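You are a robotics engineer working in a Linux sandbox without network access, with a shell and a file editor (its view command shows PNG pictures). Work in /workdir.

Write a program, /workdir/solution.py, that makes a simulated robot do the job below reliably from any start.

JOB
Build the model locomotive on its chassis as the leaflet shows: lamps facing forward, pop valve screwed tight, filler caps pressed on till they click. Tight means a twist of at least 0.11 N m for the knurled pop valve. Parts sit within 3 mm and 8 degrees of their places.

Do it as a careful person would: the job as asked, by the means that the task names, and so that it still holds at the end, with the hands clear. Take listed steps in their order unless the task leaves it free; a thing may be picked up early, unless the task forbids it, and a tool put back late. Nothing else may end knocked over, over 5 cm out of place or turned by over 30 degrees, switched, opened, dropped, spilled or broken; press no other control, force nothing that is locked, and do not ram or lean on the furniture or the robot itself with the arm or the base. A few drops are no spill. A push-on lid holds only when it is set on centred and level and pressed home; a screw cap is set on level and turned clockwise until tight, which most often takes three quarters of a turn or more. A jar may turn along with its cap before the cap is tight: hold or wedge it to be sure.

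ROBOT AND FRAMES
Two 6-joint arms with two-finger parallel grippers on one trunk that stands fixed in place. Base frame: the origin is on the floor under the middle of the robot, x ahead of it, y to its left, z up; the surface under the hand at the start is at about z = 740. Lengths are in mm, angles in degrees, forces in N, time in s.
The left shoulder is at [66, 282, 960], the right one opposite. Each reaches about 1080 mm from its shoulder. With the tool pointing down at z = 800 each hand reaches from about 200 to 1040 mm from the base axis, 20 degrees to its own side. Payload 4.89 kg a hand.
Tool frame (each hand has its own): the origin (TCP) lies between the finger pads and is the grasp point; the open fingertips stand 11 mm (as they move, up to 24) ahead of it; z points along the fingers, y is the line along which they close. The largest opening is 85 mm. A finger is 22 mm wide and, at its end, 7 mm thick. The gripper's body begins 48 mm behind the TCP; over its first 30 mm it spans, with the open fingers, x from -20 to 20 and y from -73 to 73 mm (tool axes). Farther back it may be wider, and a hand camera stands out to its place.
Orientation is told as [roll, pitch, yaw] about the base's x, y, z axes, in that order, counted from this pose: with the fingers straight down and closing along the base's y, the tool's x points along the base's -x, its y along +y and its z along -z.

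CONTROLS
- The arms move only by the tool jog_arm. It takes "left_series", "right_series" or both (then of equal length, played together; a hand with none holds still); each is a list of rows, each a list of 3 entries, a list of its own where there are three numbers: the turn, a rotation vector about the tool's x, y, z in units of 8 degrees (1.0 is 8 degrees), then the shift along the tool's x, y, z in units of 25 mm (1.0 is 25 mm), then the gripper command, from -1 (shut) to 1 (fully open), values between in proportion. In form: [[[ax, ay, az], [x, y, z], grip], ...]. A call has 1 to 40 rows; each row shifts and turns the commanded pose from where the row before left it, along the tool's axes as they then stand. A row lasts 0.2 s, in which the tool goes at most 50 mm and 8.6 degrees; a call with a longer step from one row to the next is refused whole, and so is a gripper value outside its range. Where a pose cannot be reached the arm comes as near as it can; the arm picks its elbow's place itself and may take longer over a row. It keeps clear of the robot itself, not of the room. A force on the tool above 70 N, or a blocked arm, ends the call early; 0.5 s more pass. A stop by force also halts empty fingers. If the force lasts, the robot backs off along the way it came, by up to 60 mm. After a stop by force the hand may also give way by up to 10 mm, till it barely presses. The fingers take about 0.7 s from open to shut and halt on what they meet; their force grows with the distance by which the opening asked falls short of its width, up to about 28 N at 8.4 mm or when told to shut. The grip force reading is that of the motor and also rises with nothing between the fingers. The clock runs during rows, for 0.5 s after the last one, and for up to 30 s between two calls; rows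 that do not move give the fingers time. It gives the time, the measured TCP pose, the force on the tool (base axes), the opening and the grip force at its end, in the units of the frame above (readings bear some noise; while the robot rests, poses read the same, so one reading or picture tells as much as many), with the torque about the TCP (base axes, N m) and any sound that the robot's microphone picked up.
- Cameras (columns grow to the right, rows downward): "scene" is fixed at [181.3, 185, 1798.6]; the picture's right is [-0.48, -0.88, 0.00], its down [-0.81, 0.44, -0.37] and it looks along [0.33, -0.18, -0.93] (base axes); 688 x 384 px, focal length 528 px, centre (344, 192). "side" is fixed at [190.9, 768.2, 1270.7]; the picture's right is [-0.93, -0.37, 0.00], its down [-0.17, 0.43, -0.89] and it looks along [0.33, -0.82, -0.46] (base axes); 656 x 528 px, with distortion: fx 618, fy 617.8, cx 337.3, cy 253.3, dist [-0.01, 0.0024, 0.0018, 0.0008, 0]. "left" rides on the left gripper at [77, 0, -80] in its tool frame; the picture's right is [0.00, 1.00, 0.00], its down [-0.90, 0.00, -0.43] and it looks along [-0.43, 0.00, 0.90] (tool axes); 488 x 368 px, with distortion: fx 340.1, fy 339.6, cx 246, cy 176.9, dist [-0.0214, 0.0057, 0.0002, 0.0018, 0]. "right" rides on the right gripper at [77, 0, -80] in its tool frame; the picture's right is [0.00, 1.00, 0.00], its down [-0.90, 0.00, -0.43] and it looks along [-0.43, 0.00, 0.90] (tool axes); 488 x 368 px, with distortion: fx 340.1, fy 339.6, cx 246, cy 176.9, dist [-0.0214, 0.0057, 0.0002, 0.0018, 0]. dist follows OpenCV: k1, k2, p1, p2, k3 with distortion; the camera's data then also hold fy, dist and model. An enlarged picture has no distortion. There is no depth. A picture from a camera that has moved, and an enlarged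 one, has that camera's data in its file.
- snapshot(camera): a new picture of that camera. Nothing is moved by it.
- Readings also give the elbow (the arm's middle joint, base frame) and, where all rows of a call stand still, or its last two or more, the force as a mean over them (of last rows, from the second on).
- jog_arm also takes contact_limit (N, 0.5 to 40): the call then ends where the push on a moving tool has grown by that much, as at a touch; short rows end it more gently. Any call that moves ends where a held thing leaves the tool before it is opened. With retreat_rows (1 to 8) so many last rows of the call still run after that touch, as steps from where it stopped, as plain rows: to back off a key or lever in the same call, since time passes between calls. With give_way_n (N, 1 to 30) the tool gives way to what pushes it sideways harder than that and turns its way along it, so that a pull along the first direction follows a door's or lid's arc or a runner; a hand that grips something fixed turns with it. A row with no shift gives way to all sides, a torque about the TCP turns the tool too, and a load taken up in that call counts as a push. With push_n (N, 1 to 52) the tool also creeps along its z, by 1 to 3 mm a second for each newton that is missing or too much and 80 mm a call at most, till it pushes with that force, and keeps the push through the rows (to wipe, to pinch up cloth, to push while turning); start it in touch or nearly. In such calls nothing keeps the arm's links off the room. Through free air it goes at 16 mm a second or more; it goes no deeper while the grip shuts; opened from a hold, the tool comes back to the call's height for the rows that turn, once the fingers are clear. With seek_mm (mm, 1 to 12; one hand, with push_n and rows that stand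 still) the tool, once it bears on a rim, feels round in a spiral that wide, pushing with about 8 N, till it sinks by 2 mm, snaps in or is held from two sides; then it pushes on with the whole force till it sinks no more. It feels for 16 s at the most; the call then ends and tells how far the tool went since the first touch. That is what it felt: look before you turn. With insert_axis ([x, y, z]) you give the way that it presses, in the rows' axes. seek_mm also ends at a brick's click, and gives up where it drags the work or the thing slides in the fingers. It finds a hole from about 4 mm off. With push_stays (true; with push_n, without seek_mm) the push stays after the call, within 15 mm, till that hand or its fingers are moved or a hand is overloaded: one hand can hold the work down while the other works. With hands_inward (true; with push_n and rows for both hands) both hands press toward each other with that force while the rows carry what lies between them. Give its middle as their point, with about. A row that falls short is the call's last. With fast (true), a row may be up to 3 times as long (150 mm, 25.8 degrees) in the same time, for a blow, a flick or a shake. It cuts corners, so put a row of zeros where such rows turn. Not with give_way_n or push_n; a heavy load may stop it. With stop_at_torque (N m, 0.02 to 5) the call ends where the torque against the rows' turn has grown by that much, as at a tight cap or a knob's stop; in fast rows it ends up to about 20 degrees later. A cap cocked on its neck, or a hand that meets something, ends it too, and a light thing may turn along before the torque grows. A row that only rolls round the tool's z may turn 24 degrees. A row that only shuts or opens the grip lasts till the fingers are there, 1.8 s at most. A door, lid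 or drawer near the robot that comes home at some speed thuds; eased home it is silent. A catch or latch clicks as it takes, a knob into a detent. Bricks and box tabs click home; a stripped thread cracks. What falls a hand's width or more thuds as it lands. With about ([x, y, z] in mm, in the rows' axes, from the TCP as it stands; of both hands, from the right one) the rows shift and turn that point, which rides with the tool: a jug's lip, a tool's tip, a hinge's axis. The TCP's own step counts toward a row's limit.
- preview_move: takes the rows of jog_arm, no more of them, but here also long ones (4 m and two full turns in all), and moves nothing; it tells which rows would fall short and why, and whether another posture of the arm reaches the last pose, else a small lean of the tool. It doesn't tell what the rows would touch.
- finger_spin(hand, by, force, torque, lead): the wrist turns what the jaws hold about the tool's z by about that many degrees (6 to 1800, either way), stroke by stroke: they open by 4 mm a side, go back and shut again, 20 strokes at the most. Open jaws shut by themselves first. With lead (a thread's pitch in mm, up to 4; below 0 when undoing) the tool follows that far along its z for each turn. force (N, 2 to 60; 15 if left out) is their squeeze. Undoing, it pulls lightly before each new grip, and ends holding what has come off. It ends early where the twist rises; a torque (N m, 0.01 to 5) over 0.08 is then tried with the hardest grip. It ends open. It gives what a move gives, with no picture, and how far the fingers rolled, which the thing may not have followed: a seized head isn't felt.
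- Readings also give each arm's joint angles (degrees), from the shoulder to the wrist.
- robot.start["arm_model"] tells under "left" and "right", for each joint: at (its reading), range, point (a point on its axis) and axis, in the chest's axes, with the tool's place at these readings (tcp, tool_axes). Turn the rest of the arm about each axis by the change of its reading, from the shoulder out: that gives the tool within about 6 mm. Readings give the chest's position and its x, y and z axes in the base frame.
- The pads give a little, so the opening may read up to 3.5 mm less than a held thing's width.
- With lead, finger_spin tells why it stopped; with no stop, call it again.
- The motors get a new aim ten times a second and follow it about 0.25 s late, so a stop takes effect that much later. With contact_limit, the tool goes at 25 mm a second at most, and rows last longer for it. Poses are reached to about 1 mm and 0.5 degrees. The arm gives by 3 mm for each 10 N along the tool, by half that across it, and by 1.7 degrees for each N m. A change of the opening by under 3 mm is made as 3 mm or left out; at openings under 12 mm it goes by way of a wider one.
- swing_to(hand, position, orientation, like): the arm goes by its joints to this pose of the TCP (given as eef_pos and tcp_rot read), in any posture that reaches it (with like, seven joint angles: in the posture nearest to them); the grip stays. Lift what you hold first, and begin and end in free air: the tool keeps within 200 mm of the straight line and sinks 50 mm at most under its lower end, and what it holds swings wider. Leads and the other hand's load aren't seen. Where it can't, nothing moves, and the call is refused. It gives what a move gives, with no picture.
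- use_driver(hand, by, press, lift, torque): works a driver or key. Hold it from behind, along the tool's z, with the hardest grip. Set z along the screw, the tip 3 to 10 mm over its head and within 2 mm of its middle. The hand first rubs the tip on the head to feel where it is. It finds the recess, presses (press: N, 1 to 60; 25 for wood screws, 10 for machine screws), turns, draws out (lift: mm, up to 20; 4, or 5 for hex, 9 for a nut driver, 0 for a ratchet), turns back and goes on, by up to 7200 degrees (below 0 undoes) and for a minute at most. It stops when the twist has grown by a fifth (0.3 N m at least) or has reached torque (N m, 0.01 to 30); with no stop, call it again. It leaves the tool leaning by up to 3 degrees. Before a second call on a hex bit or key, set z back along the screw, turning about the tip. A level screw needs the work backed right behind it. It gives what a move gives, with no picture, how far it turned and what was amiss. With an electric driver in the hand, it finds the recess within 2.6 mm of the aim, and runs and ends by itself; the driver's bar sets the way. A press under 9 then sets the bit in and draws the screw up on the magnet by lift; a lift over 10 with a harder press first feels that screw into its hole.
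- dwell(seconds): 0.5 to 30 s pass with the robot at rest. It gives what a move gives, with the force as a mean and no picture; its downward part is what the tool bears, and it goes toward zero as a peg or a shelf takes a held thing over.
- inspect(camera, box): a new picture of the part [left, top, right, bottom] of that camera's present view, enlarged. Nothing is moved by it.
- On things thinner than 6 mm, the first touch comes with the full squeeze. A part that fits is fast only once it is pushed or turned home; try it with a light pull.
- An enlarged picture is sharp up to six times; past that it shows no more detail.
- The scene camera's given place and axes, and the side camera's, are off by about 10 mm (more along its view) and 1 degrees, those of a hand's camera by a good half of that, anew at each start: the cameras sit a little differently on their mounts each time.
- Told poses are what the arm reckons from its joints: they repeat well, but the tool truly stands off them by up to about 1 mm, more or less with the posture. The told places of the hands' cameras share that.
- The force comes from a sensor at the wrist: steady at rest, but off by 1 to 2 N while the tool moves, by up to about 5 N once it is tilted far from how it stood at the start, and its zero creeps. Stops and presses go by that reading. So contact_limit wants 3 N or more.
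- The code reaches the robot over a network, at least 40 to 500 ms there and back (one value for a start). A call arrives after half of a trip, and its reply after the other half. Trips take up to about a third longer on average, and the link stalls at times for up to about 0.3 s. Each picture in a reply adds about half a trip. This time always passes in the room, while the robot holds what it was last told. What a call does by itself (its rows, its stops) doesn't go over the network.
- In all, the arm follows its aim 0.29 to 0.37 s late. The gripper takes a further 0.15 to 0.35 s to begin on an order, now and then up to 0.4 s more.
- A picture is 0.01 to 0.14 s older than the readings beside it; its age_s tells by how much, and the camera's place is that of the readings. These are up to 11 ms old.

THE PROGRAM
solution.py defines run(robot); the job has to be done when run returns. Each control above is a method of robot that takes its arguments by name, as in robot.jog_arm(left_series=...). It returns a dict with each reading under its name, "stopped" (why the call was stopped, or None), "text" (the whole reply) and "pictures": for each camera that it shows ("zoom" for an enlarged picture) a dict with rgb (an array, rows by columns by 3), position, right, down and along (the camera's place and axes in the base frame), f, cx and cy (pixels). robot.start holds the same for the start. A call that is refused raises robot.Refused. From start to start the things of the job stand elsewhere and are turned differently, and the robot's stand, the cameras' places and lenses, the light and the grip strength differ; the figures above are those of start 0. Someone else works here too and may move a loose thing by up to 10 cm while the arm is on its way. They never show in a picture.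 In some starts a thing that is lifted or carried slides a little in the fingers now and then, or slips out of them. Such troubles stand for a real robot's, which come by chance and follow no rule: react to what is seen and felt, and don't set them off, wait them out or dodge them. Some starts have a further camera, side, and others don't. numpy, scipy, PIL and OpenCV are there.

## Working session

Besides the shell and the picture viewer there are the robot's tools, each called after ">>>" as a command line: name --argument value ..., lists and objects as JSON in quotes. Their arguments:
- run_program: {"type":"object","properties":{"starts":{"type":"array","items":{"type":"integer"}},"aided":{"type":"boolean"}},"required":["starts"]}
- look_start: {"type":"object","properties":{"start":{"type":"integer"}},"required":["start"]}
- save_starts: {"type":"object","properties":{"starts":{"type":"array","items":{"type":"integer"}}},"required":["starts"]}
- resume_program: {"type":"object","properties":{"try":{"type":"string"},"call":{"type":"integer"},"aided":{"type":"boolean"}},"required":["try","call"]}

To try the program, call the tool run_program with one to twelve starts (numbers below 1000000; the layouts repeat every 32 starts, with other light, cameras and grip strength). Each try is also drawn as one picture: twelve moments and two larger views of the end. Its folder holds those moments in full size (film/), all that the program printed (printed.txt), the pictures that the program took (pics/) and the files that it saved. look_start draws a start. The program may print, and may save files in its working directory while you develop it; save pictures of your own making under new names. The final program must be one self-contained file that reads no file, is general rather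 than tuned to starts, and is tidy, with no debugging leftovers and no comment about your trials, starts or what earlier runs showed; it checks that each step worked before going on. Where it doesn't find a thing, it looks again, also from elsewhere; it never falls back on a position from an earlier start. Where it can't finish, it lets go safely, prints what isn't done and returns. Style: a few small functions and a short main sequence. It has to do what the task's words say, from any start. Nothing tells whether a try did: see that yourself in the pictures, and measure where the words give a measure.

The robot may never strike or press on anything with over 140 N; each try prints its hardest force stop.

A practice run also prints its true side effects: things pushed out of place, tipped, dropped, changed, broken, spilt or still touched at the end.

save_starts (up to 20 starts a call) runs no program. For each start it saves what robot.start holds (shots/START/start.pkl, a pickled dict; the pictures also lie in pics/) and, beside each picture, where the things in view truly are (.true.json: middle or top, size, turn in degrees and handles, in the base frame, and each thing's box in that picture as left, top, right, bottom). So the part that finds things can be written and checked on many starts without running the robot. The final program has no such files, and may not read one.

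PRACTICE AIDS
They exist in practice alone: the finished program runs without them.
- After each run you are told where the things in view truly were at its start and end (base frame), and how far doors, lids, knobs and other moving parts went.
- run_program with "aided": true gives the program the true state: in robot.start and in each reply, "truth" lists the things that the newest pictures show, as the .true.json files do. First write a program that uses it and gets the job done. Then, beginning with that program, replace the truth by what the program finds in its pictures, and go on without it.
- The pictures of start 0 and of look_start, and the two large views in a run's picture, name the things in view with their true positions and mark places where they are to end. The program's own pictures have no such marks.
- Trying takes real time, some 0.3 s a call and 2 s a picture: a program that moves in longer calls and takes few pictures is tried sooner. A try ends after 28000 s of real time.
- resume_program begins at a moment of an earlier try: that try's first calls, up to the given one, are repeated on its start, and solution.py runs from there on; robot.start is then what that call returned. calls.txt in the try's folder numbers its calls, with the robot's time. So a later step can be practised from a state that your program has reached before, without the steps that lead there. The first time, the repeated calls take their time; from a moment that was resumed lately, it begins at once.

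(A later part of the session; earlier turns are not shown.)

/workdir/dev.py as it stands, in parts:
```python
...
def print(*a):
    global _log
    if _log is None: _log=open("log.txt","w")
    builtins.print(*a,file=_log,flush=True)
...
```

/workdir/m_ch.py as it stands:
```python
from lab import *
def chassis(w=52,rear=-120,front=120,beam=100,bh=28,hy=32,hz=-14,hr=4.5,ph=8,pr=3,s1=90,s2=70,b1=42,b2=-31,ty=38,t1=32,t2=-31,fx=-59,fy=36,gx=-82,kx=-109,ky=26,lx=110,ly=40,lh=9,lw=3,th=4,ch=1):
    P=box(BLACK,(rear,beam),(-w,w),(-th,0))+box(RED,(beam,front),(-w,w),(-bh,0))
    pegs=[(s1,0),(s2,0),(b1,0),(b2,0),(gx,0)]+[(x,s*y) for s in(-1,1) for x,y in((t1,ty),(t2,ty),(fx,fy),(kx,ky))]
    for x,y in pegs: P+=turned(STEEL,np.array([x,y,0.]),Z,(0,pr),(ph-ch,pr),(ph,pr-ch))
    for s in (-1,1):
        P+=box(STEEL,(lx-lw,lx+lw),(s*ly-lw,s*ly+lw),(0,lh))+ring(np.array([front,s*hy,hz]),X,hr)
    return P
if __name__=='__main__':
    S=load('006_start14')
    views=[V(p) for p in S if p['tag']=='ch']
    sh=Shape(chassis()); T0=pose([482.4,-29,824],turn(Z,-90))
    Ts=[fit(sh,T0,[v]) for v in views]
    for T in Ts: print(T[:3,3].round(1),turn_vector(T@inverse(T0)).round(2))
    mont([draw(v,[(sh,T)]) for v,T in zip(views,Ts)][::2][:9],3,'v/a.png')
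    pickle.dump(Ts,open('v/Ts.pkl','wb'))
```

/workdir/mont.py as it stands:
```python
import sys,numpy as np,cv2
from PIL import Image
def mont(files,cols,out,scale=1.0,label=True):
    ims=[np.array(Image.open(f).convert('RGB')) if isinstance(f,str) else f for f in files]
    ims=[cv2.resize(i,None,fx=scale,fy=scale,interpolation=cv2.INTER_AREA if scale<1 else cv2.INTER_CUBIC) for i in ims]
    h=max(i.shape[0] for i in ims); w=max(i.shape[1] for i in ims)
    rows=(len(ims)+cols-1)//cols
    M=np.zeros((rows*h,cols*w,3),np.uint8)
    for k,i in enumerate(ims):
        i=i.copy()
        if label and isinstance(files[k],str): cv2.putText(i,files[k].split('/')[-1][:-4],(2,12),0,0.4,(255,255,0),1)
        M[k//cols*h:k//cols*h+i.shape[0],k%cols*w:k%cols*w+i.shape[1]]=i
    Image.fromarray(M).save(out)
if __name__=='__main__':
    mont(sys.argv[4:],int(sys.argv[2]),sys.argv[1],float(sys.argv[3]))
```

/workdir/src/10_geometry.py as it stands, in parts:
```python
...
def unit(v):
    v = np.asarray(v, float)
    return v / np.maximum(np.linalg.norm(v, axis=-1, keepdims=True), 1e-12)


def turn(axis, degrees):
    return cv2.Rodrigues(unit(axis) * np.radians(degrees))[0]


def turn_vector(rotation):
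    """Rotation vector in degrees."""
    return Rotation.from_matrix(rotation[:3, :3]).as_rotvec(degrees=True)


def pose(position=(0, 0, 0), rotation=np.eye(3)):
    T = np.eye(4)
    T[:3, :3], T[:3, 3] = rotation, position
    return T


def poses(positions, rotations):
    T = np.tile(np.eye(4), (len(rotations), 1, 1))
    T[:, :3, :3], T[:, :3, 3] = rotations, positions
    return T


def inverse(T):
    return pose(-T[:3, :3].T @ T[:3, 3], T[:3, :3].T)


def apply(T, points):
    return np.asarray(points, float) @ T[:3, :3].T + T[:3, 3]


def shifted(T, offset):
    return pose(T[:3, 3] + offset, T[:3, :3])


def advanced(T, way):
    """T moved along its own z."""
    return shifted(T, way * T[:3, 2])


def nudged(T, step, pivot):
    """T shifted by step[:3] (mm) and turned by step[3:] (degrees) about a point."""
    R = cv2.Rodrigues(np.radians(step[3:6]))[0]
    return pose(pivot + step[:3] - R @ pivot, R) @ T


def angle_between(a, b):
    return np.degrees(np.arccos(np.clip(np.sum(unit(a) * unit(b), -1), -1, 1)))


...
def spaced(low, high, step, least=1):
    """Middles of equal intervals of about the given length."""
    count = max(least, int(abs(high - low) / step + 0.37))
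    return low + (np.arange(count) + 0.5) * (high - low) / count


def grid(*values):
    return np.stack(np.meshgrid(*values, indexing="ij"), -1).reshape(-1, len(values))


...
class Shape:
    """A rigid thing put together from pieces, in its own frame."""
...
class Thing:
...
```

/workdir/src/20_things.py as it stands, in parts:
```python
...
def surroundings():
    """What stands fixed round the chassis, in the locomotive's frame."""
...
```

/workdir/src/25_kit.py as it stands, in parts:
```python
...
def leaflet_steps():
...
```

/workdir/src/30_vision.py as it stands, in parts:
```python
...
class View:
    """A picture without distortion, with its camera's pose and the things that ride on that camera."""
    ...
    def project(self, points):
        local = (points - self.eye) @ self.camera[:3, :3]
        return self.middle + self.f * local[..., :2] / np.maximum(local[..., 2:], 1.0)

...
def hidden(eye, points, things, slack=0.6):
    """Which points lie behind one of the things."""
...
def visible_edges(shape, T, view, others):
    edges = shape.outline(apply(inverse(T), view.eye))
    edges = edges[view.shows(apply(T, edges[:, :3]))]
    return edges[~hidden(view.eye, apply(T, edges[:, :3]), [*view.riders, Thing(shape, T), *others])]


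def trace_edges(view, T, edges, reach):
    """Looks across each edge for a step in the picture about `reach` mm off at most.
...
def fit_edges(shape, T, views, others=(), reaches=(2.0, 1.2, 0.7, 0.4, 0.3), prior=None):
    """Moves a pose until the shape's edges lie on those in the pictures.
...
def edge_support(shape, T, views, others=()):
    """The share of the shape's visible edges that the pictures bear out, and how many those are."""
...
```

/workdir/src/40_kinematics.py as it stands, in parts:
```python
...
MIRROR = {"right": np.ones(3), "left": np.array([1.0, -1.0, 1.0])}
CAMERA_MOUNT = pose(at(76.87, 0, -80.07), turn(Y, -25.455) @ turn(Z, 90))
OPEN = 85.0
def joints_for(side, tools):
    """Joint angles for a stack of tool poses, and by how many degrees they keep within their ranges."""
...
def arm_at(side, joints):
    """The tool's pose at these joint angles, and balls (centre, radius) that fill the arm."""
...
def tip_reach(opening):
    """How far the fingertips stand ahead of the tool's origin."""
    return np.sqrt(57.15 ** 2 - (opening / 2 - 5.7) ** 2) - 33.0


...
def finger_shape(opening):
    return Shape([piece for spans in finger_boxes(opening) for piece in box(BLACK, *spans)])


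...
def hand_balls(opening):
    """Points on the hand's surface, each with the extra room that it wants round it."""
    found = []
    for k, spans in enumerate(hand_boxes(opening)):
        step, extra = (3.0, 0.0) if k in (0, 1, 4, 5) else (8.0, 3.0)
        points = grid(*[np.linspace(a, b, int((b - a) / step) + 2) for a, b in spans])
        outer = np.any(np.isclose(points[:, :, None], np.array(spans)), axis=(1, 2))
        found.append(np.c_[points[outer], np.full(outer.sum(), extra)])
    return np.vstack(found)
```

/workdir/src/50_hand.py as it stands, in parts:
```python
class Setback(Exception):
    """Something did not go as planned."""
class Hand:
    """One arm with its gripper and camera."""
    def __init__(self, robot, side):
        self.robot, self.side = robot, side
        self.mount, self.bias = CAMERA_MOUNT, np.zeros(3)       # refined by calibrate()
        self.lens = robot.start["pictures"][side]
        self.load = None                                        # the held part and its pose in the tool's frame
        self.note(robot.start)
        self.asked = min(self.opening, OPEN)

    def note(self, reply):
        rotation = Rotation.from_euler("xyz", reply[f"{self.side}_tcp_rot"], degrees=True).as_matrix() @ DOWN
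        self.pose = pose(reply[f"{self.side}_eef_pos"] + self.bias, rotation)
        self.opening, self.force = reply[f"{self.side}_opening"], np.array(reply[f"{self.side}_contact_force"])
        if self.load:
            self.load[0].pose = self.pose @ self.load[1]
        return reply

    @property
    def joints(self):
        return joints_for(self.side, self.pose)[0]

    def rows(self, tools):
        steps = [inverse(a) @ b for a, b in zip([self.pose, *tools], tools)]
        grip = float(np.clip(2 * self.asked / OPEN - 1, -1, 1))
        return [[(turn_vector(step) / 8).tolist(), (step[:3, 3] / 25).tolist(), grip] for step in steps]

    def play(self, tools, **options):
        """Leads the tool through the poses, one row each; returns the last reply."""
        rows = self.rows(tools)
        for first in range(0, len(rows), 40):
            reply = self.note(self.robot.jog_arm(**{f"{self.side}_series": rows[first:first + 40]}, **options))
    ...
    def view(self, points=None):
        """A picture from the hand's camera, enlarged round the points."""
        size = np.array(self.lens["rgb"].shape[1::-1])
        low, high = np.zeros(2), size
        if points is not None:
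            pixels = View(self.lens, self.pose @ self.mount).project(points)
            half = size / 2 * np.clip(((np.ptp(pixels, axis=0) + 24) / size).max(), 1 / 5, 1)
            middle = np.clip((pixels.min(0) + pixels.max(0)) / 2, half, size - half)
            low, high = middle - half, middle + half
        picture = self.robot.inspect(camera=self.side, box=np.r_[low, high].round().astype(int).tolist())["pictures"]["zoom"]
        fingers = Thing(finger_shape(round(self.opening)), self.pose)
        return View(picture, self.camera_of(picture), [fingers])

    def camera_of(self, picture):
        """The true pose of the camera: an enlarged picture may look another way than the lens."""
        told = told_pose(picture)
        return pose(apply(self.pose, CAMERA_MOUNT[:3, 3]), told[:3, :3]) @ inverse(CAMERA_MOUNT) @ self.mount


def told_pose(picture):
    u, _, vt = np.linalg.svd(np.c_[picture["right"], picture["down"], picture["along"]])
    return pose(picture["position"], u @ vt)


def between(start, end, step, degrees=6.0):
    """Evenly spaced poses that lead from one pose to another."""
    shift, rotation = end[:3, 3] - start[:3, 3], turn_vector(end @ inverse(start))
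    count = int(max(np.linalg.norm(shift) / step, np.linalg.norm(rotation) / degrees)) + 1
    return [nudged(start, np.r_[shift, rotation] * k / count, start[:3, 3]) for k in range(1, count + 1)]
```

```bash
cd /workdir; python3 - <<'EOF'
p='src/50_hand.py'; s=open(p).read()
s=s.replace("""        self.mount, self.bias = CAMERA_MOUNT, np.zeros(3)       # refined by calibrate()
        self.lens = robot.start["pictures"][side]
        self.load = None                                        # the held part and its pose in the tool's frame
""","""        self.lens = robot.start["pictures"][side]
        self.lens_error, self.bias = pose(), np.zeros(3)        # found by calibrate()
        self.skews = []                                         # told places of the camera less those of the tool
        self.load = None                                        # the held part and its pose in the tool's frame
""")
s=s.replace("""        self.pose = pose(reply[f"{self.side}_eef_pos"] + self.bias, rotation)
""","""        self.reading = pose(reply[f"{self.side}_eef_pos"], rotation)
        self.pose = shifted(self.reading, self.bias + np.mean(self.skews or [O], axis=0))
""")
s=s.replace("""    @property
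    def joints(self):""","""    @property
    def mount(self):
        return CAMERA_MOUNT @ self.lens_error

    @property
    def joints(self):""")
a=s.index("        fingers = Thing(finger_shape"); b=s.index("def told_pose")
s=s[:a]+"""        told = told_pose(picture)
        self.skews.append(told[:3, 3] - apply(self.reading, CAMERA_MOUNT[:3, 3]))
        self.pose = shifted(told, self.bias) @ inverse(CAMERA_MOUNT)
        return View(picture, self.pose @ self.mount, [Thing(finger_shape(round(self.opening)), self.pose)])


"""+s[b:]
open(p,'w').write(s)
p='src/40_kinematics.py'; s=open(p).read()
s=s.replace("else (8.0, 3.0)","else (9.0, 3.0)")
open(p,'w').write(s)
EOF
cat > src/60_moving.py <<'EOF'
# ---------------------------------------------------------------- moving among things

class Bench:
    """All that is known of the workplace."""

    def __init__(self, robot):
        self.robot = robot
        self.hands = [Hand(robot, side) for side in ("right", "left")]
        self.chassis, self.around = Thing(CHASSIS, pose()), surroundings()
        self.trunk = [Thing(Shape(box(BLACK, (-200, 190), (-560, 560), (0, 800))), pose())]
        self.loose, self.built = [], {}

    @property
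    def frame(self):
        return self.chassis.pose

    def things(self, *without):
        around = [Thing(thing.shape, self.frame @ thing.pose) for thing in self.around]
        return [t for t in (*self.loose, *self.built.values(), self.chassis, *around, *self.trunk) if t not in without]

    def floor(self, points):
        """The height of the mat or the table under the points."""
        local = apply(inverse(self.frame), points)
        (left, right), (near, far) = MAT_SPANS
        on_mat = (left < local[..., 0]) & (local[..., 0] < right) & (near < local[..., 1]) & (local[..., 1] < far)
        return self.frame[2, 3] + np.where(on_mat, MAT_TOP, TABLE_TOP)


def room(T, balls, things, plenty=12.0):
    """The least distance from the things to balls (centre, radius) that are given in the frame T."""
    middle, half = (balls[:, :3].max(0) + balls[:, :3].min(0)) / 2, np.ptp(balls[:, :3], axis=0) / 2 + balls[:, 3].max()
    back, least = inverse(T), plenty
    for thing in things:
        shape, relative = thing.shape, back @ thing.pose
        offset, spread = apply(relative, shape.centre) - middle, np.abs(relative[:3, :3])
        if max(np.max(np.abs(offset) - half - spread @ shape.half),
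               np.max(np.abs(offset @ relative[:3, :3]) - shape.half - half @ spread)) > least:
            continue
        local = (balls[:, :3] - relative[:3, 3]) @ relative[:3, :3]
        near = np.abs(local - shape.centre).__sub__(shape.half).max(1) - balls[:, 3] < least
        if near.any():
            least = min(least, (shape.distance(local[near]) - balls[near, 3]).min())
    return least


def balls_of(shape):
    cloud = np.vstack([shape.hull[::2], shape.cloud[::len(shape.cloud) // 500 + 1]])
    return np.c_[cloud, np.zeros(len(cloud))]


def hand_room(side, tool, opening, things, plenty=12.0):
    """The room round the hand and its arm at this pose; below zero if the arm cannot take it."""
    joints, margin = joints_for(side, tool)
    if margin < 0:
        return -20.0
    least = room(tool, hand_balls(round(opening)), things, plenty)
    return least if least < 0 else room(pose(), arm_at(side, joints)[1] + [0, 0, 0, 8], things, least)


def leg(side, start, end, step):
    """Poses along a straight line, turned as the joints would turn the tool by themselves."""
    first, last = (joints_for(side, T)[0] for T in (start, end))
    count = int(max(np.linalg.norm(end[:3, 3] - start[:3, 3]) / step, np.abs(last - first).max() * 4 / step)) + 1
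    tools = [start]
    for share in np.arange(1, count + 1) / count:
        turned_to = arm_at(side, first + share * (last - first))[0][:3, :3] if share < 1 else end[:3, :3]
        tools += between(tools[-1], pose(start[:3, 3] + share * (end[:3, 3] - start[:3, 3]), turned_to), step * 1.2, 8.0)
    return tools[1:]


def routes(hand, target):
    """Corner poses of ways to the target, the lowest first."""
    yield [target]
    start = hand.pose
    inside = pose(at(520, -150, 1080) * MIRROR[hand.side], DOWN)
    for vias in ([], [inside]):
        for rise in (0, 15, 35, 60, 100, 150, 220):
            top = max(start[2, 3], target[2, 3]) + rise
            yield [shifted(start, (top - start[2, 3]) * Z), *vias, shifted(target, (top - target[2, 3]) * Z), target]
        for way in (40, 90, 150):
            yield [advanced(start, -way), *vias, advanced(target, -way), target]
            yield [shifted(advanced(start, -way), way * Z), *vias, shifted(advanced(target, -way), way * Z), target]


def find_route(bench, hand, target):
    """Legs of a way to the target that keeps clear of everything, or None."""
    things = bench.things(hand.load and hand.load[0])
    other, = [arm_at(h.side, h.joints)[1] for h in bench.hands if h is not hand]
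    load = hand.load and balls_of(hand.load[0].shape)

    def spare(tool):
        least = hand_room(hand.side, tool, hand.asked, things)
        return min(least, room(tool @ hand.load[1], load, things)) if hand.load and least > 0 else least

    def clear(tool):
        arm = arm_at(hand.side, joints_for(hand.side, tool)[0])[1]
        apart = np.linalg.norm(arm[:, None, :3] - other[:, :3], axis=2) - arm[:, 3:] - other[:, 3]
        wanted = min(10.0, *[gap - 1 + 0.1 * np.linalg.norm(tool[:3, 3] - T[:3, 3]) for T, gap in ends])
        return apart.min() > 60 and spare(tool) >= wanted

    ends = [(T, spare(T)) for T in (hand.pose, target)]
    for corners in routes(hand, target):
        pairs = [(a, b) for a, b in zip([hand.pose, *corners], corners) if not np.allclose(a, b)]
        tools = np.array([hand.pose] + [tool for a, b in pairs for tool in leg(hand.side, a, b, 12.0)])
        joints, margins = joints_for(hand.side, tools)
        smooth = np.abs(np.diff(joints, axis=0)).max(initial=0) < 20 and margins.min() >= min(0, margins[0] - 0.5)
        if smooth and all(clear(tools[k]) for k in sorted(range(1, len(tools)), key=lambda k: k * 0.618 % 1)):
            return pairs
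    return None


def travel(bench, hand, target):
    """Takes the hand to the target through free air."""
    pairs = find_route(bench, hand, target)
    if pairs is None:
        raise Setback("no free way for the hand")
    tools = []
    for start, end in pairs:
        tools += leg(hand.side, start, end, 22.0 if hand.load else 36.0) + [end] * (end is not target)
    stopped = hand.play(tools or [target])["stopped"]
    if stopped or np.linalg.norm(hand.pose[:3, 3] - target[:3, 3]) > 12:
        raise Setback(stopped or "the arm fell short")


def park(bench, hand):
    rest = pose(at(330, -600, 1090) * MIRROR[hand.side], DOWN)
    if np.linalg.norm(hand.pose[:3, 3] - rest[:3, 3]) > 30:
        travel(bench, hand, rest)


def make_way_for(bench, hand):
    park(bench, *[other for other in bench.hands if other is not hand])
EOF
cat > src/70_looking.py <<'EOF'
# ---------------------------------------------------------------- looking

def viewpoints(hand, target, distances, leans):
    """Tool poses that aim the camera at the target, the directions that it is seen from, and the effort of each."""
    heading, lean, spin, distance = grid(range(0, 360, 30), leans, range(0, 360, 40), distances).T
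    axes = Rotation.from_euler("ZYZ", np.c_[heading, 180 - lean, spin], degrees=True).as_matrix()
    tools = poses(target - distance[:, None] * axes[:, :, 2], axes) @ inverse(hand.mount)
    joints, margins = joints_for(hand.side, tools)
    tilts = angle_between(tools[:, :3, 2], -Z)
    effort = np.abs(joints - hand.joints).max(1) / 120 + (tilts / 60) ** 2 + (distance - min(distances)) / 150
    usable = (margins > 3) & (tilts < 65)
    return tools[usable], -axes[usable, :, 2], effort[usable]


def next_view(bench, hand, thing, views, distances=(175, 220, 280), leans=(12, 30, 48)):
    """Goes to where the thing is in plain sight, from another side than in the earlier views, and takes a picture."""
    tools, sides, cost = viewpoints(hand, thing.centre, distances, leans)
    points = apply(thing.pose, thing.shape.cloud[::len(thing.shape.cloud) // 40])
    others, things = bench.things(thing), bench.things()
    for side in np.unique(sides.round(3), axis=0):
        cost[sides @ side > 0.999] += 4 * hidden(thing.centre + distances[0] * side, points, others, 3.0).mean()
    for view in views:
        cost += 3 * np.clip(1 - angle_between(sides, view.eye - thing.centre) / 55, 0, 1)
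    for tool in tools[np.argsort(cost)[:300]]:
        if hand_room(hand.side, tool, OPEN, things) >= 12 and find_route(bench, hand, tool):
            travel(bench, hand, tool)
            return hand.view(apply(thing.pose, thing.shape.hull))
    raise Setback("no place to look from")


def calibrate(bench, hand, first):
    """Finds how the hand's camera sits on its mount by looking at the chassis from several sides."""
    views, traced = [], []
    for distances, leans in (((300,), (12,)), ((230,), (42,)), ((300,), (42,)), ((190,), (12, 30)),
                             ((230,), (42,)), ((360,), (30,))):
        view = next_view(bench, hand, bench.chassis, views, distances, leans)
        T = fit_edges(CHASSIS, bench.frame, [view], reaches=(6, 6, 4, 2.5, 1.5, 1, 0.6, 0.5))
        edges = visible_edges(CHASSIS, T, view, [])
        traced.append((view, edges[:, :3], *trace_edges(view, T, edges, 0.5)[:3]))
        views.append(view)

    def misses(x):
        T = nudged(bench.frame, np.r_[x[6:9], 0, 0, x[9]], bench.frame[:3, 3])
        found = []
        for view, points, steps, normals, trust in traced:
            undone = view.camera @ inverse(nudged(pose(), x[:6], O)) @ inverse(view.camera)
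            found.append(trust * np.sum((view.project(apply(undone @ T, points)) - steps) * normals, 1))
        return np.concatenate(found)

    x = least_squares(misses, least_squares(misses, np.zeros(10), loss="soft_l1").x, loss="cauchy", f_scale=0.5).x
    hand.lens_error = hand.lens_error @ nudged(pose(), x[:6], O)
    LOG("calibration", hand.side, x.round(2), np.median(np.abs(misses(x))))
    if first:
        bench.chassis.pose = nudged(bench.frame, np.r_[x[6:9], 0, 0, x[9]], bench.frame[:3, 3])
    else:
        hand.bias = hand.bias - x[6:9]
        hand.pose = shifted(hand.pose, -x[6:9])
EOF
cat > src/80_gripping.py <<'EOF'
# ---------------------------------------------------------------- choosing grips

@lru_cache(maxsize=None)
def grips_for(kind):
    """Tool poses in the part's frame, with their openings and a cost for how badly they hold."""
    tools, widths, costs = [], [], []
    for axis, *spans in kind.pinches:
        low, high = np.array(spans, float).T
        width, middle = (high - low) @ axis, (high + low) / 2
        patch = grid(*[[middle[k]] if axis[k] else spaced(*spans[k], max(0.5, (high - low)[k] / 40)) for k in range(3)])
        for angle, sign in grid(range(0, 360, 15), (1, -1)):
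            z = turn(axis, angle) @ Z
            axes = np.c_[np.cross(sign * axis, z), sign * axis, z]
            x, _, depth = ((patch - middle) @ axes).T
            spots = grid(spaced(x.min() - 9, x.max() + 9, max(2.0, np.ptp(x) / 12)), depth.min() + np.arange(2.5, 36, 1.5))
            dx, inside = x - spots[:, :1], spots[:, 1:] - depth
            touch = (np.abs(dx) < 10.5) & (inside > 0.5) & (inside < 37)
            for (aside, tip), on in zip(spots, touch):
                if on.sum() < 3:
                    continue
                mean = patch[on].mean(0)
                spread = np.sqrt(np.sum((patch[on] - mean) ** 2, 1).mean())
                bite = np.minimum(10.5 - np.abs(x[on] - aside), tip - depth[on]).max()
                tools.append(pose(middle + axes @ [aside, 0, tip - tip_reach(width)], axes))
                widths.append(width)
                costs.append(3 / (spread + 1) + 4 / (bite + 0.5) + np.linalg.norm((mean - kind.centre)[:2]) / 30
                             + abs(x[on].mean() - aside) / 20)
    return np.array(tools), np.array(widths), np.array(costs)


@dataclass
class Plan:
    hand: Hand
    grip: np.ndarray        # the tool in the part's frame
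    width: float
    start: np.ndarray       # the part where it is taken
    end: np.ndarray         # the part where it is let go
    cost: float


def posture_costs(bench, side, tools, widths):
    """A cost for leaning the tool or nearing a joint's limit; endless where the pose is plainly out of the question."""
    costs = np.full(tools.shape[:2], np.inf)
    tips = tools[..., :3, 3] + tip_reach(widths)[:, None, None] * tools[..., :3, 2]
    lowest = tips[..., 2] - 11 * np.abs(tools[..., 2, 0]) - (widths[:, None] / 2 + 7.5) * np.abs(tools[..., 2, 1])
    near = (tools[..., 2, 2] < -0.3) & (lowest > bench.frame[2, 3] + TABLE_TOP)
    margins = joints_for(side, tools[near])[1]
    leans = angle_between(tools[near][:, :3, 2], -Z)
    costs[near] = np.where(margins > 1.5, (leans / 55) ** 2 + 1.5 / np.maximum(margins, 1.5), np.inf)
    return costs


def crowding(side, tool, width, way, things):
    """A cost for how little room the hand has on its way to this pose and while its fingers work there."""
    least = 4.0
    for offset, opening in ((O, width + 2 * FINGER_GAP), (O, width), (way / 3, width + 2 * FINGER_GAP),
                            (way, width + 2 * FINGER_GAP)):
        least = hand_room(side, shifted(tool, offset), min(opening, OPEN), things, least)
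        if least < 0.7:
            return np.inf
    return 1.6 / least - 0.4


FINGER_GAP = 3.0
STANDOFF = 35.0


def plan_grip(bench, hand, part, ends, depth):
    """The best grip that takes the part as it lies and lets it go at one of the end poses, or None."""
    kind, things = part.shape, bench.things(part)
    grips, widths, holds = grips_for(kind)
    places = [level(part) @ kind.twins, np.array(ends)]
    tools = [place[None] @ grips[:, None] for place in places]
    costs = [posture_costs(bench, hand.side, stack, widths) for stack in tools]
    checked = [np.zeros(cost.shape, bool) for cost in costs]
    best = [cost.min(1) for cost in costs]
    holds, doubts, fits = holds.copy(), np.zeros(len(grips)), {}
    for _ in range(1500):
        g = np.argmin(holds + doubts + best[0] + best[1])
        picks = [cost[g].argmin() for cost in costs]
        total = holds[g] + best[0][g] + best[1][g]
        if np.isinf(total):
            return None
        if g not in fits:
            fits[g] = room(grips[g], hand_balls(round(widths[g]) + 2), [Thing(kind, pose())], 1.0) > 0.3
            holds[g] += 0 if fits[g] else np.inf
            continue
        for k, pick in enumerate(picks):
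            if not checked[k][g, pick]:
                tool = tools[k][g, pick]
                way = places[k][pick][:3, 2] * (depth + 10) if k else -STANDOFF * tool[:3, 2]
                extra = crowding(hand.side, tool, widths[g], way, things)
                costs[k][g, pick] += extra
                checked[k][g, pick], best[k][g] = True, costs[k][g].min()
                if np.isinf(extra):
                    doubts[np.abs(grips[:, :3, :3] - grips[g, :3, :3]).max((1, 2)) < 1e-6] += 0.01
                break
        else:
            return Plan(hand, grips[g], widths[g], places[0][picks[0]], places[1][picks[1]], total)
    return None


def level(part):
    """The part's pose; a round part's is rolled about its axis until its y is level."""
    if len(part.shape.twins) < ROUND:
        return part.pose
    z = part.pose[:3, 2]
    y = unit(np.cross(Z, z) + 1e-6 * Y)
    return pose(part.pose[:3, 3], np.c_[np.cross(y, z), y, z])
EOF
cat > build.py <<'EOF'
"""python3 build.py [extra dev files...] : joins src/*.py into solution.py; with extras it is a dev build that logs"""
import sys,glob,re
def core(): return "\n\n".join(open(f).read() for f in sorted(glob.glob('/workdir/src/*.py')))
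if __name__=='__main__':
    s=core()
    if len(sys.argv)>1:
        s+="\n\n"+open('/workdir/devhooks.py').read()+"".join("\n\n"+open(f).read() for f in sys.argv[1:] if f!='dev')
    else:
        s=re.sub(r'^ *LOG\(.*\n','',s,flags=re.M)
        assert 'LOG' not in s
    compile(s,'solution.py','exec')
    open('/workdir/solution.py','w').write(s); print(len(s.splitlines()),'lines')
EOF
cat > devhooks.py <<'EOF'
import builtins, time, pickle, os, traceback
_LOG = None; _T0 = time.time(); _NOW = [0.0, 0]; SAVED = []
np.set_printoptions(precision=2, suppress=True, linewidth=200)
def LOG(*a):
    global _LOG
    if _LOG is None: _LOG = open(os.environ.get("DEVLOG", "log.txt"), "w")
    a = [round(float(x), 2) if isinstance(x, (float, np.floating)) else x for x in a]
    builtins.print("[%4.0f %4.0f #%d]" % (time.time() - _T0, _NOW[0], _NOW[1]), *a, file=_LOG, flush=True)
def P6(T): return np.r_[T[:3, 3], turn_vector(T)].round(2)
class Spy:
    """passes calls on, counts them and logs stops and sounds"""
    def __init__(s, robot): s._r = robot; s.start = robot.start; s.Refused = robot.Refused; s.last = robot.start
    def __getattr__(s, name):
        f = getattr(s._r, name)
        def call(**k):
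            r = f(**k); _NOW[1] += 1; s.last = r
            if 'time_s' in r: _NOW[0] = r['time_s']
            extra = {n: v for n, v in r.items() if not n.startswith(('left_', 'right_', 'chest')) and n not in ('text', 'pictures', 'time_s', 'truth') and v}
            if extra or name == 'finger_spin' or 'seek_mm' in k or 'out of reach' in r['text']:
                LOG('   <', name, {n: v for n, v in k.items() if 'series' not in n}, extra, '|', ' / '.join(l for l in r['text'].splitlines() if not l.startswith(('left_', 'right_', 'chest', 'time_s')))[:330])
            return r
        return call
_view = Hand.view
def _saved_view(self, points=None):
    v = _view(self, points); v.index = len(SAVED); v.call = _NOW[1]
    SAVED.append(dict(call=_NOW[1], side=self.side, rgb=v.rgb, f=v.f, cx=v.middle[0], cy=v.middle[1], camera=v.camera, tool=self.pose, opening=self.opening,
                      truth=self.robot.last.get('truth'), known=[(getattr(t.shape, 'name', ''), t.pose.copy()) for t in (BENCH[0].loose + list(BENCH[0].built.values()))] if BENCH else None,
                      frame=BENCH[0].frame.copy() if BENCH else None))
    return v
Hand.view = _saved_view
BENCH = []
_init = Bench.__init__
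def _binit(self, robot): _init(self, robot); BENCH[:] = [self]
Bench.__init__ = _binit
def dump(): pickle.dump(SAVED, open('views.pkl', 'wb'))
def overlay(view, things, scale=1, others=()):
    im = cv2.resize(view.rgb, None, fx=scale, fy=scale, interpolation=cv2.INTER_CUBIC)
    for t in things:
        e = visible_edges(t.shape, t.pose, view, [o for o in others if o is not t])
        for u in view.project(apply(t.pose, e[:, :3])): cv2.circle(im, tuple(np.round((u + .5) * scale - .5).astype(int)), 0 if scale < 2 else 1, (0, 255, 255), -1)
    return im
EOF
cat > core.py <<'EOF'
import build,os
os.environ.setdefault('DEVLOG','/dev/stdout')
exec(build.core()+"\n\n"+open('/workdir/devhooks.py').read())
from mont import mont
def load_views(run):
    out=[]
    for d in pickle.load(open(f'/workdir/runs/{run}/views.pkl','rb')):
        v=View(d,d['camera'],[Thing(finger_shape(round(d['opening'])),d['tool'])]); v.d=d; out.append(v)
    return out
EOF
export OMP_NUM_THREADS=1 OPENBLAS_NUM_THREADS=1; python3 - <<'EOF'
import time
t=time.time()
from core import *
print(time.time()-t)
for k in {s.kind for s in leaflet_steps()}:
    t=time.time(); g=grips_for(k); print(k.name,len(g[0]),round(time.time()-t,2),g[2].min().round(2),len(k.cloud),len(k.planes))
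print(len(hand_balls(20)))
Ts=pickle.load(open('v/Ts.pkl','rb')); print(Ts.keys() if isinstance(Ts,dict) else len(Ts))
Ts=pickle.load(open('v/Ts2.pkl','rb')); print({k:(P6(v[0]) if isinstance(v,list) else P6(v)) for k,v in Ts.items()})
EOF
```

```text
1.3369460105895996
gas tank 16444 0.96 0.63 655 72
cab roof 51312 5.35 0.67 3070 12
buffer 24968 1.57 0.96 419 72
filler cap 13068 0.84 1.11 224 54
smokebox 31640 2.82 0.62 2636 96
pop valve 13060 0.71 1.1 385 72
lamp 36940 3.79 0.75 456 42
smokebox door 39690 2.28 0.83 1219 108
side tank 12816 1.33 0.65 2176 42
dome 15234 0.81 0.87 521 144
coal bunker 12636 0.9 0.96 4914 54
chimney 27372 1.46 0.67 705 72
cab front 12636 0.9 0.73 4541 54
boiler 23318 1.27 0.8 4890 240
2682
20Traceback (most recent call last):
  File "<stdin>", line 9, in <module>
AttributeError: 'tuple' object has no attribute 'items'
```

```bash
cd /workdir; python3 - <<'EOF'
p='src/60_moving.py'; s=open(p).read()
s=s.replace("np.abs(local - shape.centre).__sub__(shape.half).max(1)","(np.abs(local - shape.centre) - shape.half).max(1)")
open(p,'w').write(s)
p='src/80_gripping.py'; s=open(p).read()
a=s.index("@lru_cache"); b=s.index("@dataclass")
s=s[:a]+'''FINGER_GAP = 3.0            # room at each side of a part between the opened fingers
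STANDOFF = 35.0             # the last stretch towards a part, which is gone straight and slowly


def pinch_grips(kind, axis, spans, axes):
    """Places of the tool for one pinch and one orientation, with a cost for how badly each holds."""
    low, high = np.array(spans, float).T
    width, middle = (high - low) @ axis, (high + low) / 2
    patch = grid(*[[middle[k]] if axis[k] else spaced(*spans[k], max(0.5, (high - low)[k] / 30)) for k in range(3)])
    x, _, z = ((patch - middle) @ axes).T
    aside, tip = grid(spaced(x.min() - 8, x.max() + 8, max(2.5, np.ptp(x) / 8)),
                      z.min() + np.array([2.5, 4, 5.5, 7, 9, 11, 13.5, 16, 19, 23, 28, 34])).T
    bites = np.minimum(10.5 - np.abs(x - aside[:, None]), tip[:, None] - z) * (tip[:, None] - z < 37)
    shares = (bites > 0.3) / np.maximum((bites > 0.3).sum(1, keepdims=True), 1)
    means = shares @ patch
    spreads = np.sqrt(np.maximum(shares @ np.sum(patch ** 2, 1) - np.sum(means ** 2, 1), 0))
    costs = (3 / (spreads + 1) + 4 / (np.maximum(bites.max(1), 0) + 0.5) + np.abs(shares @ x - aside) / 20
             + np.linalg.norm((means - kind.centre)[:, :2], axis=1) / 30)
    wide = (kind.cloud - middle) @ axes
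    wide = wide[np.abs(wide[:, 1]) > width / 2 + 0.5]
    blocked = ((np.abs(wide[:, 0] - aside[:, None]) < 11) & (wide[:, 2] < tip[:, None])).any(1)
    good = (costs < 3.2) & ~blocked
    places = middle + np.c_[aside, 0 * tip, tip - tip_reach(width)][good] @ axes.T
    return poses(places, [axes] * len(places) or np.zeros((0, 3, 3))), np.full(len(places), width), costs[good]


@lru_cache(maxsize=None)
def grips_for(kind):
    """Tool poses in the part's frame, with their openings and costs."""
    found = []
    for axis, *spans in kind.pinches:
        for angle, sign in grid(range(0, 360, 15), (1, -1) if len(kind.twins) == 1 else (1,)):
            z = turn(axis, angle) @ Z
            found.append(pinch_grips(kind, axis, spans, np.c_[np.cross(sign * axis, z), sign * axis, z]))
    return [np.concatenate(column) for column in zip(*found)]


'''+s[b:]
s=s.replace('''FINGER_GAP = 3.0
STANDOFF = 35.0


def plan''','def plan')
open(p,'w').write(s)
EOF
export OMP_NUM_THREADS=1 OPENBLAS_NUM_THREADS=1; python3 - <<'EOF'
from core import *
for k in {s.kind for s in leaflet_steps()}:
    t=time.time(); g=grips_for(k); print(k.name,len(g[0]),round(time.time()-t,2),g[2].min().round(2))
Ts=pickle.load(open('v/Ts2.pkl','rb')); print([type(t) for t in Ts]); 
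for t in Ts:
    if isinstance(t,dict): print({k:(P6(v[0]) if isinstance(v,list) else P6(v)) for k,v in t.items()})
import json
for t in json.load(open('shots/14/pics/000_scene.true.json'))['things']: print(t['name'],t['centre'],t['yaw'],t['tilt'])
EOF
cat m2.py | head -40
```

```text
cab roof 2670 0.21 0.77
gas tank 2524 0.02 0.64
pop valve 2356 0.01 1.1
filler cap 2368 0.01 1.11
smokebox 9000 0.14 0.63
lamp 12496 0.18 0.76
smokebox door 3153 0.06 0.94
side tank 1696 0.05 0.75
dome 2756 0.01 0.88
buffer 2427 0.03 1.09
coal bunker 2520 0.09 1.0
chimney 1780 0.03 0.72
cab front 1316 0.04 0.88
boiler 2488 0.17 0.8
[<class 'dict'>, <class 'list'>]
from m_ch import *
import inspect,dev
S=load('006_start14')
views=[V(p) for p in S if p['tag'] in('ch',)]
Ts=pickle.load(open('v/Ts.pkl','rb'))
par={k:v.default for k,v in inspect.signature(chassis).parameters.items()}
par['bh']=24
ex=[V(p) for p in S if p['tag'] in('front','side','rear')]
sh=Shape(chassis(**par))
Te=[fit(sh,Ts[5] if v.p['cam']=='right' else Ts[12],[v],(20,12,8,5,3,2)) for v in ex]
par,Ts=fitshape(chassis,par,[k for k in par if k not in('rear','front')],Ts+Te,views+ex,perview=0.1)
sh=Shape(chassis(**par))
mont([draw(v,[(sh,T)]) for v,T in zip(views+ex,Ts)][20:],3,'v/a.png')
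pickle.dump((par,Ts),open('v/Ts2.pkl','wb'))
K=np.array([[x,y,z] for x in(-100,0,100) for y in(-50,50) for z in(0,10)],float)
for mode in('cam','tcp'):
  for h,sl in(('right',slice(0,10)),('left',slice(10,20))):
    vs=views[sl];obs=[v.proj(apply(T,K)) for v,T in zip(vs,Ts[sl])]
    a=np.radians(25.5); M=pose([77,0,-80],np.c_[Y,[-np.cos(a),0,-np.sin(a)],[-np.sin(a),0,np.cos(a)]])
    told=[v.told if mode=='cam' else pose(v.p['read'][h+'_eef_pos'],dev.rpy2R(v.p['read'][h+'_tcp_rot']))@M for v in vs]
    def res(x):
        fix=nudged(np.eye(4),x[:6],np.zeros(3)); T=nudged(Ts[0],x[6:12],Ts[0][:3,3]); out=[]
        for v,t,o in zip(vs,told,obs):
            q=apply(inverse(t@fix)@T,K*(1+x[12]/100)); out.append(v.c+v.f*q[:,:2]/q[:,2:]-o)
        return np.ravel(out)
    for sc in (0,1):
        r=least_squares(lambda x:res(x*np.r_[np.ones(12),sc]),np.zeros(13)); T=nudged(Ts[0],r.x[6:12],Ts[0][:3,3])
        print(mode,h,'fix',r.x[:6].round(2),'scale%',r.x[12].round(2),'T',T[:3,3].round(2),turn_vector(T@turn(Z,90).T.T.tolist().__class__(turn(Z,90).tolist()) if 0 else T[:3,:3]@turn(Z,90)).round(2),'rms px',np.sqrt(np.mean(r.fun**2)).round(2))Traceback (most recent call last):
  File "<stdin>", line 6, in <module>
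  File "<string>", line 1006, in P6
IndexError: invalid index to scalar variable.
```

```bash
cd /workdir; export OMP_NUM_THREADS=1 OPENBLAS_NUM_THREADS=1; grep -n "FIX" lab.py m*.py | head -5; cat > t2.py <<'EOF'
from core import *
import re
S=pickle.load(open('runs/005_start14/shots.pkl','rb'))
src=open('m3.py').read(); print(re.findall(r'FIX=.*',src))
EOF
python3 t2.py; grep -n "valve" runs/005_start14/solution.py | head
```

```text
m3.py:3:FIX={'right':nudged(np.eye(4),np.array([2.24,-0.99,-3.0,0.5,-0.056,-0.1]),np.zeros(3)),'left':nudged(np.eye(4),np.array([-3.77,-0.05,1.8,-0.05,0,-0.24]),np.zeros(3))}
m3.py:39:    f,T,fixed=jobs[n]; vs=[V(p,FIX[p['cam']]) for p in S if p['tag']==n]; par=pars(f); sh=Shape(f())
m4.py:16:    p=P[k]; v=V(p,FIX['left']); T=pose(p['read']['right_eef_pos'],dev.rpy2R(p['read']['right_tcp_rot']))
m5.py:6:    v=V(p,FIX[p['cam']]); v.T=inverse(C)@shifted(v.T,-DELTA[p['cam']]); return v
["FIX={'right':nudged(np.eye(4),np.array([2.24,-0.99,-3.0,0.5,-0.056,-0.1]),np.zeros(3)),'left':nudged(np.eye(4),np.array([-3.77,-0.05,1.8,-0.05,0,-0.24]),np.zeros(3))}"]
10:    for n,c,size in [('door',[430,-258,777],75),('roof',[383,-362,763],130),('chim',[300,-309,772],62),('dome',[550,-440,760],62),('gas',[312,-153,771],62),('buf1',[276,-235,752],62),('buf2',[374,-114,757],62),('lamp1',[454,-211,761],62),('lamp2',[388,-193,761],62),('smoke',[302,24,786],100),('valve',[390,-20,758],62)]:
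11:        for yaw,lean in ((0,0),(50,50),(120,50) if n not in('smoke','valve') else (-20,50)):
```

```bash
cd /workdir; export OMP_NUM_THREADS=1 OPENBLAS_NUM_THREADS=1; cat > t2.py <<'EOF'
from core import *
S=pickle.load(open('runs/005_start14/shots.pkl','rb'))
FIX={'right':nudged(np.eye(4),np.array([2.24,-0.99,-3.0,0.5,-0.056,-0.1]),np.zeros(3)),'left':nudged(np.eye(4),np.array([-3.77,-0.05,1.8,-0.05,0,-0.24]),np.zeros(3))}
def vs(tag): return [View(p,told_pose(p)@FIX[p['cam']]) for p in S if p['tag']==tag]
def centred(k,c,R): return pose(np.array(c)-R@k.centre,R)
ims=[]
for tag,k,c,el,yaws in (('valve',VALVE,[390,-20,758],-5,range(0,360,30)),('buf1',BUFFER,[276,-235,752],15,[160]),('buf2',BUFFER,[374,-114,757],15,[19]),('door',DOOR,[430,-258,777],0,[-90]),('roof',ROOF,[383,-362,763],90,[-16])):
    V=vs(tag); res=[]
    for yaw in yaws:
        t=time.time(); T=fit_edges(k,centred(k,c,turn(Z,yaw)@turn(Y,90-el)),V,reaches=(5,4,3,2,1.2,.7,.4,.3)); res.append((edge_support(k,T,V)[0],yaw,T,time.time()-t))
    res.sort(key=lambda r:-r[0]); T=res[0][2]
    print(tag,[(round(r[0],2),r[1]) for r in res],res[0][3],P6(T).tolist(),T[:3,2]); ims+=[overlay(v,[Thing(k,T)]) for v in V[:2]]
mont(ims,5,'v/a.png',0.8)
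EOF
python3 t2.py
```

```text
valve [(np.float64(0.43), 330), (np.float64(0.36), 300), (np.float64(0.34), 150), (np.float64(0.32), 120), (np.float64(0.31), 210), (np.float64(0.29), 270), (np.float64(0.28), 240), (np.float64(0.25), 180), (np.float64(0.25), 0), (np.float64(0.22), 30), (np.float64(0.21), 90), (np.float64(0.18), 60)] 0.07860159873962402 [383.45, -4.21, 758.93, -87.91, 80.78, -120.5] [ 0.82 -0.58  0.02]
buf1 [(np.float64(0.66), 160)] 0.09076762199401855 [274.74, -232.64, 752.94, -112.27, -7.23, 97.01] [-0.94  0.34 -0.06]
buf2 [(np.float64(0.7), 19)] 0.09045624732971191 [372.77, -111.69, 757.65, -2.74, 77.93, 29.4] [0.92 0.32 0.23]
door [(np.float64(0.66), -90)] 0.11374568939208984 [428.47, -256.42, 778.07, 66.97, 75.19, -73.27] [ 0.   -1.   -0.02]
roof [(np.float64(0.75), -16)] 0.09356951713562012 [382.97, -359.88, 756.23, 1.42, -7.89, -15.75] [-0.14 -0.01  0.99]
```

View /workdir/v/a.png

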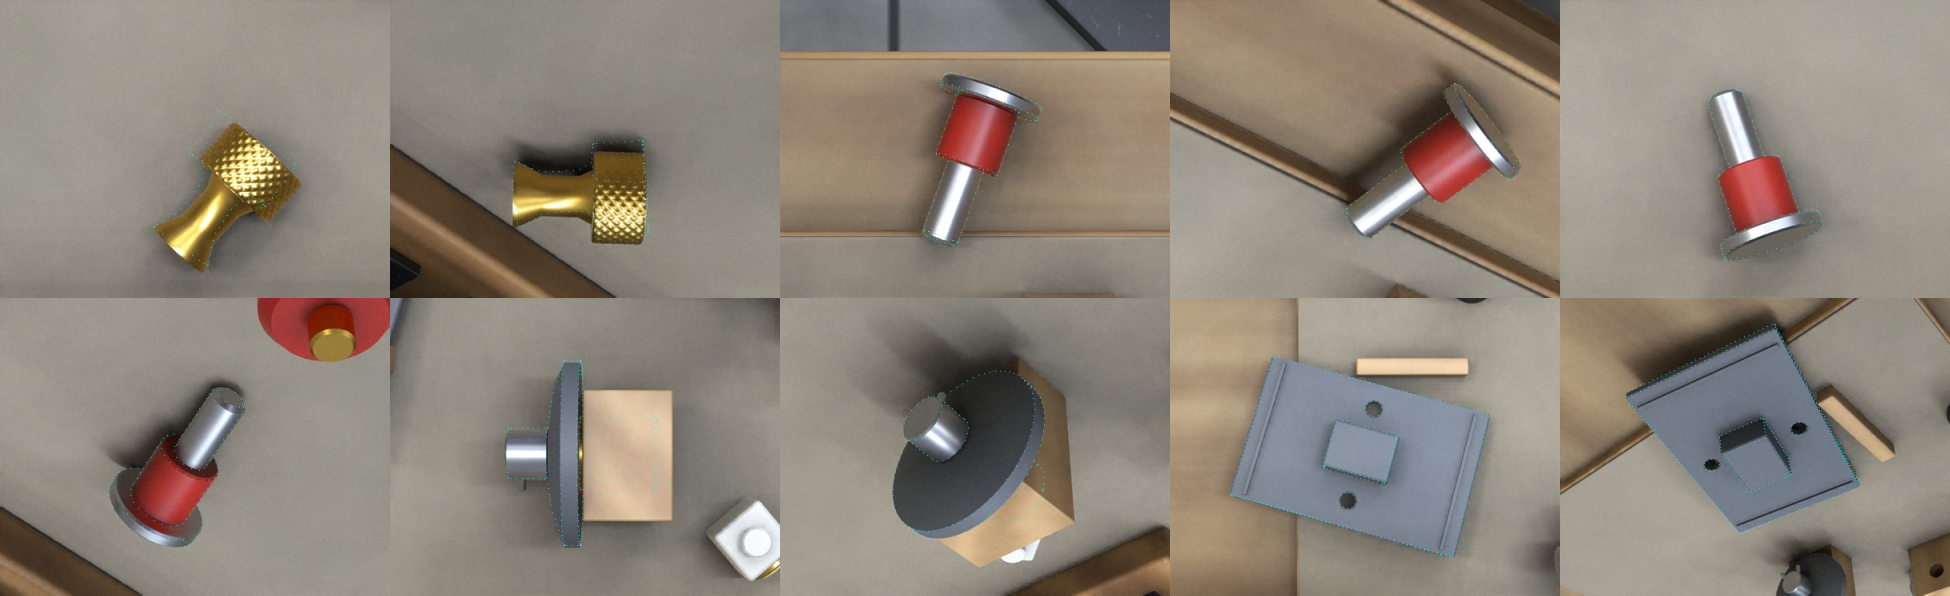

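```bash
cd /workdir; export OMP_NUM_THREADS=1 OPENBLAS_NUM_THREADS=1; cat >> t2.py <<'EOF'
V=vs('valve'); best=[]
for d in grid([-4,0,4],[-4,0,4],[0]):
    T=fit_edges(VALVE,shifted(pose([383.45,-4.21,758.93],Rotation.from_rotvec([-87.91,80.78,-120.5],degrees=True).as_matrix()),d),V); best.append((edge_support(VALVE,T,V)[0],P6(T).tolist()))
print(max(best))
EOF
python3 t2.py | tail -1
cat > exp1.py <<'EOF'
def centred(k,c,R): return pose(np.array(c,float)-R@k.centre,R)
def RV(*a): return pose(a[:3],Rotation.from_rotvec(a[3:],degrees=True).as_matrix())
def seed(bench):
    bench.chassis.pose=pose([480,-30,821],turn(Z,-90))
    L=[(TANK,[313,276,767],-67),(TANK,[327,127,767],-90),(BOILER,[561,256,785],35),(SMOKEBOX,[302,24,786],-78),(CHIMNEY,[300,-309,772],0),(DOME,[550,-440,755],0),(GAS,[312,-153,771],0),
       (FRONT,[433,192,797],-90),(BUNKER,[433,277,797],-90),(LAMP,[454,-211,761],40),(LAMP,[388,-193,761],0)]
    bench.loose=[Thing(k,centred(k,c,turn(Z,y))) for k,c,y in L]
    bench.loose+=[Thing(BUFFER,RV(274.74,-234.64,752.94,-112.27,-7.23,97.01)),Thing(BUFFER,RV(372.77,-113.69,757.65,-2.74,77.93,29.4)),Thing(DOOR,RV(428.47,-258.42,778.07,66.97,75.19,-73.27)),Thing(ROOF,RV(382.97,-361.88,756.23,1.42,-7.89,-15.75))]
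EOF
python3 - <<'EOF'
import json
for cam in ('scene','left','right','side'):
    try:
        for t in json.load(open(f'/workdir/shots/14/pics/000_{cam}.true.json'))['things']:
            if 'lamp' in t['name'] or 'cap' in t['name'].split() or 'valve' in t['name']: print(cam,t)
    except Exception as e: print(e)
EOF
grep -n "cap" runs/005_start14/solution.py | head -3
```

```text
(np.float64(0.7161990874918012), [386.45, -2.02, 759.75, 98.45, -74.2, 121.11])
scene {'name': 'white head lamp', 'centre': [454.0, -211.0, 761.0], 'size': [18.0, 16.0, 24.0], 'yaw': 40.0, 'tilt': 0, 'foot_top_z': [749.0, 773.0], 'box': [428, 198, 440, 210]}
scene {'name': 'white head lamp', 'centre': [388.0, -193.0, 761.0], 'size': [18.0, 16.0, 24.0], 'yaw': 9.0, 'tilt': 0, 'foot_top_z': [749.0, 773.0], 'box': [421, 229, 431, 240]}
scene {'name': 'tank filler cap', 'centre': [395.0, 131.0, 755.0], 'size': [16.0, 16.0, 13.0], 'yaw': 46.0, 'tilt': 0, 'foot_top_z': [749.0, 762.0], 'box': [266, 227, 274, 235]}
left {'name': 'white head lamp', 'centre': [454.0, -211.0, 761.0], 'size': [18.0, 16.0, 24.0], 'yaw': 40.0, 'tilt': 0, 'foot_top_z': [749.0, 773.0]}
left {'name': 'white head lamp', 'centre': [388.0, -193.0, 761.0], 'size': [18.0, 16.0, 24.0], 'yaw': 9.0, 'tilt': 0, 'foot_top_z': [749.0, 773.0]}
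left {'name': 'tank filler cap', 'centre': [395.0, 131.0, 755.0], 'size': [16.0, 16.0, 13.0], 'yaw': 46.0, 'tilt': 0, 'foot_top_z': [749.0, 762.0]}
right {'name': 'white head lamp', 'centre': [454.0, -211.0, 761.0], 'size': [18.0, 16.0, 24.0], 'yaw': 40.0, 'tilt': 0, 'foot_top_z': [749.0, 773.0]}
right {'name': 'white head lamp', 'centre': [388.0, -193.0, 761.0], 'size': [18.0, 16.0, 24.0], 'yaw': 9.0, 'tilt': 0, 'foot_top_z': [749.0, 773.0]}
right {'name': 'tank filler cap', 'centre': [395.0, 131.0, 755.0], 'size': [16.0, 16.0, 13.0], 'yaw': 46.0, 'tilt': 0, 'foot_top_z': [749.0, 762.0]}
side {'name': 'white head lamp', 'centre': [454.0, -211.0, 761.0], 'size': [18.0, 16.0, 24.0], 'yaw': 40.0, 'tilt': 0, 'foot_top_z': [749.0, 773.0]}
side {'name': 'white head lamp', 'centre': [388.0, -193.0, 761.0], 'size': [18.0, 16.0, 24.0], 'yaw': 9.0, 'tilt': 0, 'foot_top_z': [749.0, 773.0], 'box': [324, 347, 338, 366]}
side {'name': 'tank filler cap', 'centre': [395.0, 131.0, 755.0], 'size': [16.0, 16.0, 13.0], 'yaw': 46.0, 'tilt': 0, 'foot_top_z': [749.0, 762.0], 'box': [266, 249, 276, 259]}
15:    for n,c,size in [('cap',[395,131,755],62),('tank',[327,127,767],100),('boiler',[561,256,785],130),('front',[433,192,797],140),('bunker',[433,277,797],140)]:
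```

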